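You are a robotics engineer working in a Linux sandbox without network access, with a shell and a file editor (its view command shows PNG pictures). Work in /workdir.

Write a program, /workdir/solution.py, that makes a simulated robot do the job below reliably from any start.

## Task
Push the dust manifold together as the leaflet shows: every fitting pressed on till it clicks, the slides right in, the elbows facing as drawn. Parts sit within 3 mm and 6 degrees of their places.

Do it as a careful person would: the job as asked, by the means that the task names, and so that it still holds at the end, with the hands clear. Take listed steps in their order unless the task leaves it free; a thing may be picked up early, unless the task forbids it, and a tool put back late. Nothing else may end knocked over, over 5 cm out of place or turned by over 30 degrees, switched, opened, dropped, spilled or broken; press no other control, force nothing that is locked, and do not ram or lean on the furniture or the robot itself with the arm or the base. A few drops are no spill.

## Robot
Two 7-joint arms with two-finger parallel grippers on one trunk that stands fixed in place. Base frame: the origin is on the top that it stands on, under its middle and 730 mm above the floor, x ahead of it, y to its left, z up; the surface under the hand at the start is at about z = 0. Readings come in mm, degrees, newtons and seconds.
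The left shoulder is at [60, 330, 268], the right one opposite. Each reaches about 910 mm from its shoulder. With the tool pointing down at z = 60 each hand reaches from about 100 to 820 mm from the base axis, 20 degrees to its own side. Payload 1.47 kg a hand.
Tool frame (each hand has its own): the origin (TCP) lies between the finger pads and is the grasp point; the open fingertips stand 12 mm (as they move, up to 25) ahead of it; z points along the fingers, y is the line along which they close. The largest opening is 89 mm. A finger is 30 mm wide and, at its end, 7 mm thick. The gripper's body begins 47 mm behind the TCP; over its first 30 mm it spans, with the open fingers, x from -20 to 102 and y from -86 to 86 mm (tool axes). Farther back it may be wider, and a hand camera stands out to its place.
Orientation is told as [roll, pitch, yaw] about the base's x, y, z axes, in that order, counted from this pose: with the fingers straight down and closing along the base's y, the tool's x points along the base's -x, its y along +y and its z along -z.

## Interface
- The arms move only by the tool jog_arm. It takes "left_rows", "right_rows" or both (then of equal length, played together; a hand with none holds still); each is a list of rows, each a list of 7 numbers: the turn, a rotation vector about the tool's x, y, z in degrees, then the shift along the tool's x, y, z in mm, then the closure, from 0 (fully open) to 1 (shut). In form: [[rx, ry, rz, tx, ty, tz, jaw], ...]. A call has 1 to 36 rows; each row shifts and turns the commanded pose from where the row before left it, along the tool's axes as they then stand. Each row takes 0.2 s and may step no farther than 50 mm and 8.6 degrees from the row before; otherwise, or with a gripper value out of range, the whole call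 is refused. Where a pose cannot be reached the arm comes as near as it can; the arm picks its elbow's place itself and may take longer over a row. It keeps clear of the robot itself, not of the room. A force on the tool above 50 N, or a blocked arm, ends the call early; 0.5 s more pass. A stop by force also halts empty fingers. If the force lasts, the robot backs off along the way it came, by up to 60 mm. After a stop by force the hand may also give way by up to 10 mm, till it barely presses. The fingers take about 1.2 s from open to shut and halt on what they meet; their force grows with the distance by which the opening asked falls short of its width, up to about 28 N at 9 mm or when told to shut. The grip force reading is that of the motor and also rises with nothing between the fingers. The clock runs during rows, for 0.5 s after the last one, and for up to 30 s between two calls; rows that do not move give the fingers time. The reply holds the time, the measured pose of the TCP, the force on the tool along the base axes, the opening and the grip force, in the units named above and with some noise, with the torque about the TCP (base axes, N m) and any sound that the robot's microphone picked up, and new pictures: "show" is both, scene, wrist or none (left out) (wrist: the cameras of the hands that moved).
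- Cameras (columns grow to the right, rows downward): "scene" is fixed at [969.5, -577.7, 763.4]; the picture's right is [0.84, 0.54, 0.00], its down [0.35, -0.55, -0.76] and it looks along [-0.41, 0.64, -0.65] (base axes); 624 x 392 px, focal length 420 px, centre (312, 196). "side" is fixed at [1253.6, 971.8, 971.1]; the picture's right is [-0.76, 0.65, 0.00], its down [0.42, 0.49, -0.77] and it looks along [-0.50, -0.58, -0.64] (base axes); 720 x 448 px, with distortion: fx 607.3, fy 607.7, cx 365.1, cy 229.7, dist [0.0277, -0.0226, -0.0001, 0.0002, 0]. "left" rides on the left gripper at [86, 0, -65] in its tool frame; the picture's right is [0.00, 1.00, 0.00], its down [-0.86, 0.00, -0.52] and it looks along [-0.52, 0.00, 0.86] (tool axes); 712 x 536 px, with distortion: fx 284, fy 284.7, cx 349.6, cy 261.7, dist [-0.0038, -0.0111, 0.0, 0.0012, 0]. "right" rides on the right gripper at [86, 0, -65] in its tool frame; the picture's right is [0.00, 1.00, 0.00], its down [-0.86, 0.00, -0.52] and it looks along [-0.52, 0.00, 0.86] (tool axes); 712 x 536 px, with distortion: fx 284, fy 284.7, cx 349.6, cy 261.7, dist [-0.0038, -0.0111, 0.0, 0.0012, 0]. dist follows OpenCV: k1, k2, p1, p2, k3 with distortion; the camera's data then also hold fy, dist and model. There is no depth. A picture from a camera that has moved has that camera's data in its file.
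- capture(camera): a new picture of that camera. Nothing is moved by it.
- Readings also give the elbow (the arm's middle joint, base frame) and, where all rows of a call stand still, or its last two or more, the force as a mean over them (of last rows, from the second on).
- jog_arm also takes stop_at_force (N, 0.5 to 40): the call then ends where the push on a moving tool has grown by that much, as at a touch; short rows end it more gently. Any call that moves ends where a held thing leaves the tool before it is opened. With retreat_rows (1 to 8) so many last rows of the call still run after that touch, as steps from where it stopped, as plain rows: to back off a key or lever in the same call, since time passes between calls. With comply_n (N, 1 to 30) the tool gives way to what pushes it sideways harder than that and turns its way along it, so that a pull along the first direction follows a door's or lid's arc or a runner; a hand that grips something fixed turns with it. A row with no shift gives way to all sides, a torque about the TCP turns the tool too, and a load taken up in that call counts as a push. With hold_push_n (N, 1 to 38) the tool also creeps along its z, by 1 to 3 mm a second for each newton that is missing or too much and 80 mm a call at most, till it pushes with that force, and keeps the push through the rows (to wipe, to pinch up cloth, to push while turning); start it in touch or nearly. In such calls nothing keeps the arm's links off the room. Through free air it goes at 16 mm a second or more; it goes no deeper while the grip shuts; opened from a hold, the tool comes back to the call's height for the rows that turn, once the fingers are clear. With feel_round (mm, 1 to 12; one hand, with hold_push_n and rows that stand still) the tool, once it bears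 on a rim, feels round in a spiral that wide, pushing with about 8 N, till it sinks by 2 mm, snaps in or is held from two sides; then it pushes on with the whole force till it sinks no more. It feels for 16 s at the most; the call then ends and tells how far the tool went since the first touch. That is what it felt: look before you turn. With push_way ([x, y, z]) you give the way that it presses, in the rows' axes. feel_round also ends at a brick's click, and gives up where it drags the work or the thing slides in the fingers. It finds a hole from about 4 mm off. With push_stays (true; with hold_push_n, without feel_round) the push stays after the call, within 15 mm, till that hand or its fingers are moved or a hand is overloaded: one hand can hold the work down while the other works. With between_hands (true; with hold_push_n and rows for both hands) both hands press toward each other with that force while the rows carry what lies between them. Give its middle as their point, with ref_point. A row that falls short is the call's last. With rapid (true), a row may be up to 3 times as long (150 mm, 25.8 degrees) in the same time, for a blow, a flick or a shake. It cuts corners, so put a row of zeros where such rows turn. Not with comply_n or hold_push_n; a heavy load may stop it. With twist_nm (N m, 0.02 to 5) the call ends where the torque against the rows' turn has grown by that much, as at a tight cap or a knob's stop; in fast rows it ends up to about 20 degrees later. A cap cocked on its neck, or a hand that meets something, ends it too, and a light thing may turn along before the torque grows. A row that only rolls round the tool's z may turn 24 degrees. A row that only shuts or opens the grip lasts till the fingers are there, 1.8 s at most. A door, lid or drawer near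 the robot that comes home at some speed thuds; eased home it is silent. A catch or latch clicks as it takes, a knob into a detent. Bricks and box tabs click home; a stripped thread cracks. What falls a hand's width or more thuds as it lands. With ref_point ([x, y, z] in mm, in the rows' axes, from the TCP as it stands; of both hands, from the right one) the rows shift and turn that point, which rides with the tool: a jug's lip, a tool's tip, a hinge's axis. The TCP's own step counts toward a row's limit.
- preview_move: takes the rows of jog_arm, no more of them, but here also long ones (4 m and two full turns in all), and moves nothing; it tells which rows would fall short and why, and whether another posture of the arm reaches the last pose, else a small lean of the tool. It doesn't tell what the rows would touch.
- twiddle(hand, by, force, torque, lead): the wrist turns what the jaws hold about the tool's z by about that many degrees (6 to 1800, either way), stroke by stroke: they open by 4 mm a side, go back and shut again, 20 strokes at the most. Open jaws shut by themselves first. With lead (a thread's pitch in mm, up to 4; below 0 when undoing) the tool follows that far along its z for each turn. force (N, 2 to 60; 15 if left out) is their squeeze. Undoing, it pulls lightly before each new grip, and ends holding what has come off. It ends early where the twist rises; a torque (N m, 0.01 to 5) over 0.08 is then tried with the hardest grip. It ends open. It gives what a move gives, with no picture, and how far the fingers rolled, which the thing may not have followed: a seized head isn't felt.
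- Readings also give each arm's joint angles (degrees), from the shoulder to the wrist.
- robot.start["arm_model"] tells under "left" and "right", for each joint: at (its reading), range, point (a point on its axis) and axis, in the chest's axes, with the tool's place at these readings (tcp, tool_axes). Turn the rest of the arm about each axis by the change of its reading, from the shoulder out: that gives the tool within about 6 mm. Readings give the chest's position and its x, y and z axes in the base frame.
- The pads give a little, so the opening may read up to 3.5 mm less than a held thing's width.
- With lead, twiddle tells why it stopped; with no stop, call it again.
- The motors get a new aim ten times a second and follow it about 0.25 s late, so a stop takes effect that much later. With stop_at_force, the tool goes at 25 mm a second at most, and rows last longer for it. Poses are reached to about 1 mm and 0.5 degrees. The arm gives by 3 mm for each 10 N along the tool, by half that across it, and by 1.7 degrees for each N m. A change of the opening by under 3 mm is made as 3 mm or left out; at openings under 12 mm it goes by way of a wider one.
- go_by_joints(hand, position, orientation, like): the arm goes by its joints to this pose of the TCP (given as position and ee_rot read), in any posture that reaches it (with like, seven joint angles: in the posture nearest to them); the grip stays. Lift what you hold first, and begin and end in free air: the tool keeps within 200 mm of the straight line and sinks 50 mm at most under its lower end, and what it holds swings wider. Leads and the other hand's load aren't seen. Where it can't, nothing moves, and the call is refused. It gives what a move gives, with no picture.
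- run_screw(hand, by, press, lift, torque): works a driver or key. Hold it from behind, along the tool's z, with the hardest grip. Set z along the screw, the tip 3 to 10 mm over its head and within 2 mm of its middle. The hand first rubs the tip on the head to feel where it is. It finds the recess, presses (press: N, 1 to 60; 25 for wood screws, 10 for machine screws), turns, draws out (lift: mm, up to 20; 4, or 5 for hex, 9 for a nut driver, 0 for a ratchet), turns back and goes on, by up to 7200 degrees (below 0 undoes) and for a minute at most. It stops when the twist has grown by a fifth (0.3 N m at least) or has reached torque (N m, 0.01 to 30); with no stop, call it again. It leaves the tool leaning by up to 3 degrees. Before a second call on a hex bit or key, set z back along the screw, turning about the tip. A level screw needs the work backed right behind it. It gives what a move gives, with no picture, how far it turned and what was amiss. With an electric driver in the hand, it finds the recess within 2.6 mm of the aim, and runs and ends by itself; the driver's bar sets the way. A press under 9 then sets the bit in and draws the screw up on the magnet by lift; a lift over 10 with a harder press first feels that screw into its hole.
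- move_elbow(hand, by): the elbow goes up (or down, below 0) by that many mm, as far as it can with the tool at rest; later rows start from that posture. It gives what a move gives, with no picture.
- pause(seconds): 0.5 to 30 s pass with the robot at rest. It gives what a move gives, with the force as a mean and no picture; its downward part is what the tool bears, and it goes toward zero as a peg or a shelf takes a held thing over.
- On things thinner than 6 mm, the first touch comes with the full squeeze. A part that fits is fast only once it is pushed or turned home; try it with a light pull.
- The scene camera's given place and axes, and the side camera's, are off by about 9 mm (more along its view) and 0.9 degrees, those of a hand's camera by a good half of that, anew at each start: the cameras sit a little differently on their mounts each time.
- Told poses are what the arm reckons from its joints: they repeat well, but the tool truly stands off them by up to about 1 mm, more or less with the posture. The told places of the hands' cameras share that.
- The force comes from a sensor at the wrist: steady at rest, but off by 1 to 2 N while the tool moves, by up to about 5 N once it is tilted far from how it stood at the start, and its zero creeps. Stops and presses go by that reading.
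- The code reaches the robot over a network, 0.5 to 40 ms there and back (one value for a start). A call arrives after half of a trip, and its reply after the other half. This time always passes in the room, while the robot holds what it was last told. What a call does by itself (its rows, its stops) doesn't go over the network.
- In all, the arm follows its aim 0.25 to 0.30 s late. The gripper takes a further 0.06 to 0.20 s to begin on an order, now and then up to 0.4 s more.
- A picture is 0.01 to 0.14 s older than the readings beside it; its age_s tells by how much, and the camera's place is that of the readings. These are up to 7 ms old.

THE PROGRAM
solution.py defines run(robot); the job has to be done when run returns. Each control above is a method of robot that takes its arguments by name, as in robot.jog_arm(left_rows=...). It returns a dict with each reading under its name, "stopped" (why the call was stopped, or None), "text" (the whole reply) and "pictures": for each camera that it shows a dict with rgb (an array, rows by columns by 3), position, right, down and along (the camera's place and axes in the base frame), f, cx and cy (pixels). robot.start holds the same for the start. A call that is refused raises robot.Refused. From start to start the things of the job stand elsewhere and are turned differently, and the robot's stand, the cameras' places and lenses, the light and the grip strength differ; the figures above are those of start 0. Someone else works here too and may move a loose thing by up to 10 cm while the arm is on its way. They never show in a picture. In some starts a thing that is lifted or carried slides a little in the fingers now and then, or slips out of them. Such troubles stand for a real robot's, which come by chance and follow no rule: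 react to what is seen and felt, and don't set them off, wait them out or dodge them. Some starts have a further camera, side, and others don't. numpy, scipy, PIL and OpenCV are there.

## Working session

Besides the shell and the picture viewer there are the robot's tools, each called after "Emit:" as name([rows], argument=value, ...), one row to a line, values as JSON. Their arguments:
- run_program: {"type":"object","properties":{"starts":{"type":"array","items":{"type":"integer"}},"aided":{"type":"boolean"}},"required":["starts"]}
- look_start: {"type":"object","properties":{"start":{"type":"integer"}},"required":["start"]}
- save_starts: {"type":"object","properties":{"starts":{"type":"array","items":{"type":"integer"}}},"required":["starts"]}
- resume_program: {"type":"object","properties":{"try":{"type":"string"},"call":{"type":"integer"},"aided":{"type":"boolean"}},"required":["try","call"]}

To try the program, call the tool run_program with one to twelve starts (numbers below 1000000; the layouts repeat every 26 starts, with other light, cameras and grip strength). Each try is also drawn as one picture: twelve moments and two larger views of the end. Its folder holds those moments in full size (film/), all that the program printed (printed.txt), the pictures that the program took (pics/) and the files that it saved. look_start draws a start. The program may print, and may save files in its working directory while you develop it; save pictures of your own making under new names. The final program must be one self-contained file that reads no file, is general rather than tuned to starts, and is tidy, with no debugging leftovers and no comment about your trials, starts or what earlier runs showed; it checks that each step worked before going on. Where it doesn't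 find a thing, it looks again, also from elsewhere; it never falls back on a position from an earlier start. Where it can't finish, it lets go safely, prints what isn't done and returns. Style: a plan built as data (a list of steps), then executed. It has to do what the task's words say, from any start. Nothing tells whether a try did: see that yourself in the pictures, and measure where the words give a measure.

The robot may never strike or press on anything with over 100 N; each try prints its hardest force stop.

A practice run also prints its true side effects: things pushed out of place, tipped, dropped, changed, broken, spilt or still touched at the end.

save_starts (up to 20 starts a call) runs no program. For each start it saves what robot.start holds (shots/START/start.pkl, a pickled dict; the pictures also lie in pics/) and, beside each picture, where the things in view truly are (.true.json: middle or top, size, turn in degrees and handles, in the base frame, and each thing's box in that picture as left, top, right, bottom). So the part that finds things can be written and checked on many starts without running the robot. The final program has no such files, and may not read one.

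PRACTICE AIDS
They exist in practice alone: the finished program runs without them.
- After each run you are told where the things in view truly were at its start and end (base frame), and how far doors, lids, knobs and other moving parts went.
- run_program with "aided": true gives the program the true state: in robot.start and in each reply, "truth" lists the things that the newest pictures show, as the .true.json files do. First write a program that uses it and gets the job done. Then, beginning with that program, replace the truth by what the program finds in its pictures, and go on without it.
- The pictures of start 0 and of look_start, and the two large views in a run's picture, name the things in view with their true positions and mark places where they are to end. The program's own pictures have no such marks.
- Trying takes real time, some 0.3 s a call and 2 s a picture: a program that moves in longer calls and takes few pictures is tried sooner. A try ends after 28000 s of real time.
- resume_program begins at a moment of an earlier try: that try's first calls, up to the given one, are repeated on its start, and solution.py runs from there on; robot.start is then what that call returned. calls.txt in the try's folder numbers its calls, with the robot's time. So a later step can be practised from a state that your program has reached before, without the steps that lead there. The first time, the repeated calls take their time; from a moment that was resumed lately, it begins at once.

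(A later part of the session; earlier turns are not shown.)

```bash
cd /workdir && ls && cat build.sh && ps aux | grep -c mock && tail -5 /tmp/mA3.txt /tmp/mB3.txt
```

```text
Ml.pkl
Mr.pkl
all.txt
base.py
build.sh
dev.py
dev_head.py
devfit.py
e1.py
e2.py
e3.py
e4.py
e5.py
e6.py
e7.py
ed.py
h1.py
h2.py
h3.py
h4.py
jump.py
lay.py
layruns.txt
lg.py
m1.py
m1.txt
m2.py
m2.txt
m3.py
m4.py
m5.py
mkres.py
mock.py
o0
o0.pkl
o1
o1.pkl
only0.py
only2.py
ov.sh
p1.py
pics
r0.py
r1.py
r2.py
runs
shots
show.py
solution.py
src
start0
t1.py
t10.py
t11.py
t12.py
t13.py
t14.py
t15.py
t16.py
t17.py
t18.py
t19.py
t2.py
t20.py
t21.py
t22.py
t23.py
t24.py
t25.py
t26.py
t27.py
t28.py
t29.py
t3.py
t30.py
t31.py
t32.py
t33.py
t34.py
t35.py
t36.py
t37.py
t38.py
t39.py
t4.py
t40.py
t41.py
t42.py
t43.py
t44.py
t45.py
t46.py
t47.py
t48.py
t49.py
t5.py
t50.py
t51.py
t52.py
t53.py
t54.py
t55.py
t56.py
t57.py
t58.py
t6.py
t60.py
t61.py
t62.py
t63.py
t64.py
t65.py
t66.py
t7.py
t70.py
t71.py
t72.py
t73.py
t74.py
t8.py
t9.py
tools.py
v
world
x1.py
x2.py
x3.py
x4.py
x5.py
#!/bin/sh
cd /workdir
if [ "$1" = final ]; then cat src/*.py > solution.py; else cat src/*.py dev_head.py $@ > solution.py; fi
python -c "import ast;ast.parse(open('solution.py').read())" && wc -l solution.py
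2tail: option used in invalid context -- 5
```

```bash
cd /workdir && tail -n 5 /tmp/mA3.txt; tail -n 5 /tmp/mB3.txt; ps aux | grep mock | head; ./build.sh; ls runs | tail
```

```text
== 032_start168 [ -4. 167.] [  0. 166.]
  small elbow | NARROW8 ; 6.4 l28/10 l28/62 r32/57 r32/0 
  medium elbow | 4.9 l39/19 l39/45 r35/52 r35/21 
  large elbow | 4.6 l47/23 l47/44 r43/59 r43/15 
  calls 447 cpu 76
== 023_start155 [-13. 167.] [-167.  167.]
  red slide | 8.6 l44/1 l44/85 r14/95 r14/0 
  small riser | 5.9 l32/20 l32/42 r25/35 r25/15 
  small elbow | 6.9 l32/29 l32/73 r28/76 r28/15 
  medium elbow | 4.2 l39/3 l39/54 r35/68 r35/15 
agent     1254  0.0  0.0   4320  2600 ?        S    09:15   0:00 grep mock
2602 solution.py
037_start192
037_start196
038_start176
038_start177
038_start178
038_start222
039_start179
039_start180
039_start181
039_start188
```

Emit:
run_program(starts=[214,206,204,203])

```text
start 214: the program ran to its end; ended at 1596 s after 978 calls; force stops 0; side effects: dust riser red on the floor; picture: runs/040_start214/film.png
truly, at the start (base frame, mm): dust manifold chamber middle [438.0, 20.0, 39.0], turned 175.0 degrees; red gate slide middle [536.0, -234.0, 20.0], turned 98.0 degrees; yellow gate slide middle [517.0, -429.0, 20.0], turned 125.0 degrees; blue gate slide middle [617.0, -316.0, 17.0], turned -79.0 degrees; red blast gate middle [327.0, -425.0, 31.0], turned 172.0 degrees; large riser pipe middle [332.0, 380.0, 29.0], turned 18.0 degrees; large pipe elbow middle [522.0, 442.0, 20.0], turned 162.0 degrees; yellow blast gate middle [401.0, -247.0, 31.0], turned 100.0 degrees; medium riser pipe middle [448.0, 214.0, 27.0], turned -71.0 degrees; medium pipe elbow middle [506.0, 312.0, 26.0], turned 133.0 degrees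; blue blast gate middle [431.0, -446.0, 31.0], turned -73.0 degrees; small riser pipe middle [384.0, 346.0, 24.0], turned -166.0 degrees; small pipe elbow middle [577.0, 386.0, 23.0], turned 147.0 degrees; green blanking cap middle [314.0, -314.0, 19.0], turned 159.0 degrees; vacuum hose adaptor middle [540.0, -297.0, 31.0], turned 8.0 degrees; pipe fitting board middle [454.0, 277.0, 11.0], turned 95.0 degrees
truly, at the end (base frame, mm): dust manifold chamber middle [438.0, 19.0, 39.0], turned 175.0 degrees; red gate slide middle [543.0, 65.0, 93.0], turned 175.0 degrees; yellow gate slide middle [438.0, 75.0, 93.0], turned 175.0 degrees; blue gate slide middle [339.0, 85.0, 93.0], turned 175.0 degrees; red blast gate middle [542.0, 52.0, 85.0], turned 175.0 degrees; large riser pipe middle [161.0, 768.0, -708.0], turned -122.0 degrees; large pipe elbow middle [522.0, 442.0, 20.0], turned 162.0 degrees; yellow blast gate middle [437.0, 62.0, 85.0], turned 175.0 degrees; medium riser pipe middle [437.0, 62.0, 127.0], turned -80.0 degrees; medium pipe elbow middle [437.0, 68.0, 176.0], turned 177.0 degrees; blue blast gate middle [338.0, 71.0, 85.0], turned 175.0 degrees; small riser pipe middle [338.0, 71.0, 119.0], turned 36.0 degrees; small pipe elbow middle [332.0, 72.0, 157.0], turned 174.0 degrees; green blanking cap middle [483.0, -37.0, 73.0], turned -64.0 degrees; vacuum hose adaptor middle [373.0, -27.0, 96.0], turned -125.0 degrees

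start 206: the program ran to its end; ended at 1806 s after 1154 calls; force stops 0; side effects: none; picture: runs/040_start206/film.png
truly, at the start (base frame, mm): dust manifold chamber middle [416.0, -46.0, 39.0], turned 132.0 degrees; red gate slide middle [635.0, -130.0, 20.0], turned 134.0 degrees; yellow gate slide middle [798.0, -231.0, 20.0], turned 70.0 degrees; blue gate slide middle [703.0, -175.0, 20.0], turned -30.0 degrees; red blast gate middle [634.0, -254.0, 31.0], turned -159.0 degrees; large riser pipe middle [8.0, 146.0, 30.0], turned -120.0 degrees; large pipe elbow middle [209.0, 146.0, 29.0], turned 87.0 degrees; yellow blast gate middle [542.0, -206.0, 31.0], turned 134.0 degrees; medium riser pipe middle [208.0, 45.0, 26.0], turned -150.0 degrees; medium pipe elbow middle [288.0, 151.0, 26.0], turned 165.0 degrees; blue blast gate middle [557.0, -351.0, 31.0], turned -172.0 degrees; small riser pipe middle [100.0, 19.0, 19.0], turned -59.0 degrees; small pipe elbow middle [189.0, 316.0, 23.0], turned -38.0 degrees; green blanking cap middle [481.0, -291.0, 19.0], turned 169.0 degrees; vacuum hose adaptor middle [568.0, -426.0, 28.0], turned 176.0 degrees; orange featherboard middle [655.0, -632.0, 7.0], turned -134.0 degrees
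truly, at the end (base frame, mm): dust manifold chamber middle [416.0, -46.0, 39.0], turned 132.0 degrees; red gate slide middle [524.0, -83.0, 93.0], turned 133.0 degrees; yellow gate slide middle [453.0, -5.0, 93.0], turned 132.0 degrees; blue gate slide middle [387.0, 69.0, 93.0], turned 132.0 degrees; red blast gate middle [514.0, -92.0, 85.0], turned 132.0 degrees; large riser pipe middle [514.0, -92.0, 134.0], turned 118.0 degrees; large pipe elbow middle [518.0, -96.0, 195.0], turned 133.0 degrees; yellow blast gate middle [444.0, -14.0, 85.0], turned 132.0 degrees; medium riser pipe middle [444.0, -14.0, 127.0], turned -108.0 degrees; medium pipe elbow middle [448.0, -10.0, 176.0], turned 133.0 degrees; blue blast gate middle [377.0, 60.0, 85.0], turned 132.0 degrees; small riser pipe middle [377.0, 60.0, 119.0], turned 114.0 degrees; small pipe elbow middle [373.0, 65.0, 157.0], turned 132.0 degrees; green blanking cap middle [411.0, -118.0, 73.0], turned 12.0 degrees; vacuum hose adaptor middle [337.0, -36.0, 96.0], turned -123.0 degrees

start 204: the program ran to its end; ended at 1479 s after 980 calls; force stops 0; side effects: none; picture: runs/040_start204/film.png
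truly, at the start (base frame, mm): dust manifold chamber middle [427.0, -20.0, 39.0], turned 96.0 degrees; red gate slide middle [605.0, -295.0, 20.0], turned -122.0 degrees; yellow gate slide middle [612.0, -393.0, 17.0], turned -1.0 degrees; blue gate slide middle [539.0, -378.0, 20.0], turned 88.0 degrees; red blast gate middle [443.0, -344.0, 31.0], turned -75.0 degrees; large riser pipe middle [345.0, 221.0, 31.0], turned 107.0 degrees; large pipe elbow middle [450.0, 339.0, 41.0], turned 90.0 degrees; yellow blast gate middle [316.0, -312.0, 31.0], turned 172.0 degrees; medium riser pipe middle [466.0, 420.0, 23.0], turned 23.0 degrees; medium pipe elbow middle [523.0, 202.0, 27.0], turned 79.0 degrees; blue blast gate middle [418.0, -449.0, 31.0], turned 13.0 degrees; small riser pipe middle [532.0, 327.0, 24.0], turned 11.0 degrees; small pipe elbow middle [545.0, 426.0, 14.0], turned 67.0 degrees; green blanking cap middle [503.0, -446.0, 19.0], turned 70.0 degrees; vacuum hose adaptor middle [345.0, -450.0, 31.0], turned 177.0 degrees; blast gate board middle [447.0, -375.0, 5.0], turned 88.0 degrees
truly, at the end (base frame, mm): dust manifold chamber middle [427.0, -20.0, 39.0], turned 96.0 degrees; red gate slide middle [492.0, -114.0, 93.0], turned 96.0 degrees; yellow gate slide middle [481.0, -10.0, 93.0], turned 96.0 degrees; blue gate slide middle [471.0, 90.0, 93.0], turned 96.0 degrees; red blast gate middle [479.0, -116.0, 85.0], turned 96.0 degrees; large riser pipe middle [479.0, -116.0, 134.0], turned -103.0 degrees; large pipe elbow middle [479.0, -121.0, 195.0], turned 95.0 degrees; yellow blast gate middle [468.0, -11.0, 85.0], turned 96.0 degrees; medium riser pipe middle [468.0, -11.0, 127.0], turned 139.0 degrees; medium pipe elbow middle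 [474.0, -11.0, 176.0], turned 94.0 degrees; blue blast gate middle [458.0, 88.0, 85.0], turned 95.0 degrees; small riser pipe middle [458.0, 88.0, 119.0], turned -160.0 degrees; small pipe elbow middle [457.0, 94.0, 157.0], turned 96.0 degrees; green blanking cap middle [380.0, -75.0, 73.0], turned 149.0 degrees; vacuum hose adaptor middle [369.0, 34.0, 96.0], turned -24.0 degrees

start 203: the program ran to its end; ended at 1430 s after 998 calls; force stops 0; side effects: none; picture: runs/040_start203/film.png
truly, at the start (base frame, mm): dust manifold chamber middle [503.0, 277.0, 39.0], turned 92.0 degrees; red gate slide middle [659.0, 79.0, 20.0], turned 33.0 degrees; yellow gate slide middle [564.0, -170.0, 17.0], turned 160.0 degrees; blue gate slide middle [650.0, -7.0, 20.0], turned 74.0 degrees; red blast gate middle [545.0, -25.0, 31.0], turned 90.0 degrees; large riser pipe middle [567.0, 528.0, 31.0], turned 10.0 degrees; large pipe elbow middle [475.0, 692.0, 29.0], turned -117.0 degrees; yellow blast gate middle [545.0, 60.0, 31.0], turned 90.0 degrees; medium riser pipe middle [390.0, 545.0, 23.0], turned 109.0 degrees; medium pipe elbow middle [638.0, 554.0, 26.0], turned -68.0 degrees; blue blast gate middle [367.0, -180.0, 21.0], turned 131.0 degrees; small riser pipe middle [584.0, 829.0, 15.0], turned 64.0 degrees; small pipe elbow middle [690.0, 701.0, 23.0], turned -120.0 degrees; green blanking cap middle [445.0, 35.0, 19.0], turned 90.0 degrees; vacuum hose adaptor middle [456.0, -41.0, 31.0], turned 163.0 degrees; manifold leaflet middle [252.0, 243.0, 133.0], turned 95.0 degrees
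truly, at the end (base frame, mm): dust manifold chamber middle [503.0, 277.0, 39.0], turned 92.0 degrees; red gate slide middle [561.0, 179.0, 93.0], turned 92.0 degrees; yellow gate slide middle [558.0, 284.0, 93.0], turned 92.0 degrees; blue gate slide middle [555.0, 384.0, 93.0], turned 92.0 degrees; red blast gate middle [548.0, 179.0, 85.0], turned 92.0 degrees; large riser pipe middle [548.0, 179.0, 134.0], turned 156.0 degrees; large pipe elbow middle [548.0, 173.0, 195.0], turned 91.0 degrees; yellow blast gate middle [545.0, 284.0, 85.0], turned 92.0 degrees; medium riser pipe middle [545.0, 284.0, 127.0], turned -73.0 degrees; medium pipe elbow middle [550.0, 284.0, 176.0], turned 93.0 degrees; blue blast gate middle [542.0, 383.0, 85.0], turned 92.0 degrees; small riser pipe middle [542.0, 383.0, 119.0], turned 166.0 degrees; small pipe elbow middle [541.0, 389.0, 157.0], turned 92.0 degrees; green blanking cap middle [452.0, 226.0, 73.0], turned 103.0 degrees; vacuum hose adaptor middle [449.0, 336.0, 96.0], turned 92.0 degrees
```

```bash
cd /workdir && cat runs/040_start214/printed.txt | tail -20; cat ov.sh; ./ov.sh 040 330; grep leant runs/040*/log.txt | head -20
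```

```text
#!/bin/sh
# overview of a run: only what went amiss
for d in /workdir/runs/$1*; do echo "== $(basename $d)"; python - "$d" <<'P'
import sys,re
cur=None; out=[]
for i,l in enumerate(open(sys.argv[1]+'/log.txt'),1):
    s=l.strip()
    if s.startswith('> fit '): cur=s[6:]; out.append([i,cur,[]]); continue
    if not out:
        if 'MISSING' in s or 'HALT' in s: print('  survey:',s[:90])
        m=re.match(r'(\w+ ?\w*) err \[(.*?)\]',s)
        if m and max(abs(float(x)) for x in m.group(2).split())>4: print('  survey:',s[:70])
        continue
    e=out[-1][2]
    if 'HALT' in s: e.append('%d HALT %s'%(i,re.sub(r' -?\d\.\d\d| nan','',s[8:])[:75]))
    elif s.startswith('< next_move'):
        t=re.sub(r' ?cpu.*','',s[12:].strip()); e.append(t)
    elif s.startswith(('> press_home','> push_on','> make_room','> tour')): e.append(s[2:])
    elif re.search(r' dq ([4-9]\d|1\d\d)',s) and 'STOP' not in s: e.append('%d DQ'%i)
    elif 'leant on' in s: e.append('%d LEAN'%i)
    elif 'feel=' in s: e.append('feel')
    elif s.startswith('< confirm') and 'False' in s: e.append('%d unconfirmed'%i)
    elif s.startswith('< inspect'):
        m=re.search(r'([\d.]+|inf) mm ([\d.]+|inf) deg',s)
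        if float(m.group(1))>1.8 or float(m.group(2))>2.5: e.append('%d insp %s/%s'%(i,*m.groups()))
    elif re.search('STOP.*(50 N|above|blocked|exceed)',s): e.append('%d BIGFORCE'%i)
    elif s.startswith(('Not done','real','Traceback','The mani')): out.append([i,s[:110],['']])
for i,c,e in out:
    if len(e)>1 or (e and (e[0]=='' or not re.match(r'[0-6]\.\d [lr]\S+ [lr]\S+$',e[0]))): print(' ',i,c,'|',' ; '.join(e)[:int(sys.argv[2]) if len(sys.argv)>2 else 420])
P
done
== 040_start203
  202 blue gate | 4.2 r41/28 r41/77 l41/73 l41/0
  306 yellow gate | 0.6 l48/15 l48/15 ; 329 HALT sighting the yellow gate is not where it was ; 1.3 l48/0 l48/0
  752 small riser | 12.0 l32/16 l32/57 r25/33 r25/45
  1016 small elbow | 9.7 l28/13 l28/62 r32/49 r32/45
  1133 medium elbow | 5.9 l39/11 l39/73 r35/82 r35/45 ; press_home
  1281 large elbow | 4.0 l47/5 l47/53 r43/66 r43/15 ; press_home
  1414 The manifold is complete. | 
  1415 real 1685 cpu 266 calls 997 pics 170 | 
== 040_start204
  62 adaptor | 3.9 r52/24 r52/49 l36/58 l36/15
  766 small riser | 5.3 l32/26 l32/68 r25/27 r25/15
  863 medium riser | 4.4 l39/15 l39/45 r32/60 r32/0
  1032 small elbow | 6.3 l32/2 l32/58 r28/43 r28/15 ; press_home
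  1170 medium elbow | 3.6 r39/8 r39/56 l35/53 l35/15 ; press_home
  1309 large elbow | 3.3 r43/15 r43/15 ; press_home
  1408 The manifold is complete. | 
  1409 real 1649 cpu 231 calls 978 pics 171 | 
== 040_start206
  64 adaptor | 5.5 r52/17 r52/32 l36/59 l36/15
  566 yellow slide | 16.7 REST r14/30 r14/30 ; 589 LEAN ; 590 LEAN ; 591 LEAN ; 603 HALT set_down the right arm fell short: stopped (right hand): the held thing lef ; 3.6 r14/15 r14/15
  797 small riser | 4.3 r25/38 r25/45 ; feel
  991 large riser | 4.7 r40/24 r40/75 ; 1025 HALT pick_up go_by_joints was refused: it found no way there; nothing moved ; 5.8 r40/25 r40/75 ; 1071 HALT pick_up go_by_joints was refused: it found no way there; nothing moved ; 6.3 r47/41 r47/62 l40/62 l40/15
  1199 small elbow | 5.3 r32/13 r32/50 l28/71 l28/30
  1321 medium elbow | 4.0 r39/3 r39/51 l35/55 l35/0 ; 1439 insp 2.0/0.4 ; press_home
  1472 large elbow | 4.4 r47/5 r47/47 l47/59 l47/0
  1599 The manifold is complete. | 
  1600 real 2072 cpu 360 calls 1144 pics 170 | 
== 040_start214
  63 adaptor | 3.5 r52/18 r52/62 l36/35 l36/15
  736 small riser | 4.8 r32/18 r32/58 l25/46 l25/30
  910 large riser | 4.6 l40/38 l40/60 ; 944 HALT seat the left arm fell short: stopped (left hand): the held thing left the  ; 953 unconfirmed ; tour ; tour ; 1017 HALT fit the large riser is nowhere to be seen
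  1018 large riser | tour ; tour ; 1085 HALT fit the large riser is nowhere to be seen
  1086 small elbow | 5.1 l32/15 l32/71 r28/53 r28/15
  1186 medium elbow | 4.3 l39/4 l39/62 r35/47 r35/15 ; 1312 insp 2.9/0.6 ; press_home
  1346 large elbow | 1347 HALT fit the large riser is not on
  1348 large elbow | 1349 HALT fit the large riser is not on
  1352 Not done: fit large riser: the large riser is nowhere to be seen | 
  1353 Not done: fit large elbow: the large riser is not on | 
  1354 real 1818 cpu 304 calls 977 pics 199 | 
runs/040_start206/log.txt:     . #408 682s jog r [816.7, -239.1, 47.3] F [0.0, 0.0, 0.9] w 24.7 stop=6   the right forearm leant on something, up to 11 N
runs/040_start206/log.txt:     . #409 683s jog r [816.6, -238.5, 47.4] F [0.4, 0.1, 1.2] w 14.1    the right forearm leant on something, up to 11 N
runs/040_start206/log.txt:     . #410 684s jog r [815.8, -238.1, 49.6] F [0.1, 0.1, 0.0] w 14.1    the right forearm leant on something, up to 9 N
```

View /workdir/runs/040_start214/film.png

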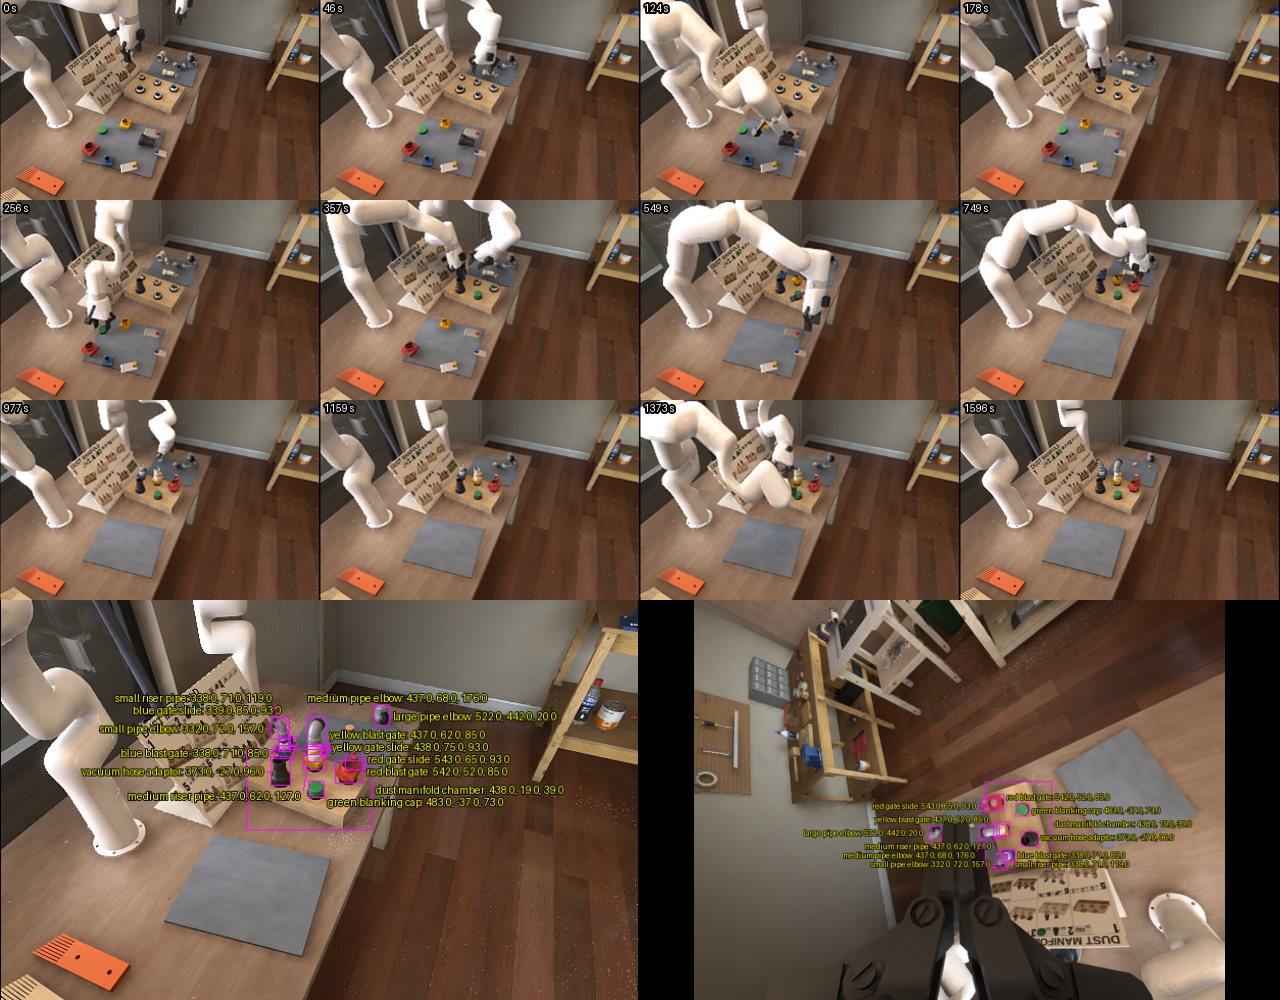

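```bash
cd /workdir && sed -n 905,965p runs/040_start214/log.txt | cut -c1-260; echo; grep -n "large riser" runs/039_start188/log.txt | head; 
```

```text
   > inspect 
     > manifold_in 
       < manifold_in 0.46 0.47 seat [-1.  -1.4  0.2] tilt 0.0 
     < inspect 0.46 0.47 0.64 0.65 0.2 mm 0.2 deg [-0.1 -0.1 -0.1]  
   < fit   cpu 7
 > fit large riser
   > confirm large riser
     . #640 965s go_ r [403.5, -136.0, 709.0] F [0.8, -0.1, -0.5] w 42.8  dq 2 
     . #641 967s go_ r [120.7, 15.3, 789.2] F [0.5, 0.0, -0.2] w 42.8  dq 2 
     . #642 969s go_ l [436.2, 46.3, 246.8] F [-2.6, -0.4, -0.4] w 43.1  dq 2 
     . #643 971s go_ l [370.9, 465.3, 117.7] F [-0.6, -0.5, 0.5] w 43.1  dq 0 
     . #644 PIC 108 left
     . #645 977s go_ l [390.6, 306.4, 132.1] F [-2.1, 0.1, -0.2] w 43.1  dq 6 
     . #646 978s go_ l [397.1, 302.5, 109.0] F [-2.2, 0.0, -0.3] w 43.1  dq 6 
     . #647 PIC 109 left
     < confirm 0.61 True  
   > next_move
     < next_move  4.6 l40/38 l40/60 cpu 4
   > pick_up 
     . #648 984s jog l [397.1, 302.4, 109.4] F [-2.1, -0.1, -0.2] w 51.2   
     . #649 985s go_ l [390.4, 305.5, 131.3] F [-2.0, -0.3, -0.7] w 51.2  dq 0 
     . #650 987s go_ l [347.1, 454.3, 127.4] F [-0.7, -0.6, 0.2] w 51.2  dq 5 
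     . #651 988s go_ l [348.6, 453.7, 90.4] F [-0.8, -0.5, 0.3] w 51.2  dq 1 
     > sighting 
       . #652 PIC 110 left
       < sighting 0.70 [-0.1 -0.1  0.2] [-0.1  0.   0. ] 
     . #653 990s jog l [344.3, 441.6, 74.5] F [-0.5, -0.5, 0.3] w 51.2 stop=6  
     . #654 992s jog l [339.9, 431.2, 58.2] F [-0.7, -0.5, 0.1] w 51.2 stop=6  
     . #655 993s jog l [336.9, 422.0, 47.1] F [-0.5, -0.3, 0.4] w 51.2 stop=6  
     . #656 995s jog l [334.7, 416.1, 39.0] F [-0.5, -0.4, 0.4] w 51.2 stop=6  
     . #657 996s jog l [334.8, 416.2, 39.1] F [-0.5, -0.6, 0.6] w 40.0   
     . #658 997s jog l [335.0, 416.1, 43.2] F [-0.6, -0.5, -0.1] w 40.0   
     . #659 1000s jog l [335.4, 415.7, 109.7] F [-0.6, -0.6, 0.0] w 40.0   
     > check_grasp
       . #660 PIC 111 left
       < check_grasp 0.66 [0.  0.6 0.1] [ 0.   0.2 -0. ]  
   > seat 
     . #661 1001s go_ l [390.6, 393.7, 129.5] F [-1.2, -0.5, 0.0] w 32.8  dq 1 
     . #662 1002s go_ l [390.5, 393.8, 129.4] F [-1.2, -0.3, -0.1] w 0.0  dq 20 like [ 32.  21. -23. 106. -13.  88. -93.] got [  22.   11.  -35.  122.    6.   81. -113.] STOP stopped (left hand): the held thing left the tool; the commanded pose is now the meas
     !! HALT seat the left arm fell short: stopped (left hand): the held thing left the tool; the commanded pose is now the measured one 
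   > let_go
   > confirm large riser
     . #663 1007s go_ l [418.1, 418.6, 143.3] F [-0.9, -0.5, 0.2] w 0.0  dq 7  heard: thud
     . #664 PIC 112 left
     . #665 1013s go_ l [431.6, 283.9, 112.3] F [-2.0, -0.1, -0.1] w 0.0  dq 2 
     . #666 PIC 113 left
     . #667 1019s go_ l [418.1, 313.4, 141.9] F [-1.4, -0.2, -0.2] w 0.0  dq 2 
     . #668 PIC 114 left
     < confirm 0.04 0.05 0.05 False  
   > tour
     . #669 1023s go_ l [507.6, 251.1, 252.2] F [-1.3, -0.2, 0.4] w 0.0  dq 6 
     . #670 PIC 115 left
     . #671 1025s go_ l [478.9, 330.4, 251.7] F [-1.1, -0.5, 0.2] w 0.0  dq 10 
     . #672 PIC 116 left
     . #673 1028s go_ l [467.9, 371.7, 239.9] F [-0.6, -0.3, 0.4] w 0.0  dq 3 
     . #674 PIC 117 left
     . #675 1034s go_ l [441.3, 195.8, 245.6] F [-1.8, -0.6, 0.3] w 0.0  dq 1 
     . #676 PIC 118 left
     . #677 1040s go_ l [449.7, 6.3, 222.0] F [-1.4, -0.4, 0.3] w 0.0  dq 3 
     . #678 PIC 119 left
     . #679 1045s go_ l [446.8, 56.8, 218.4] F [-1.3, -0.5, 0.3] w 0.0  dq 1 

53:      large riser 
904: > fit large riser
905:   > confirm large riser
952:         !! HALT check_grasp the large riser slipped out of the fingers 
955:   > confirm large riser
999:   > confirm large riser
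```

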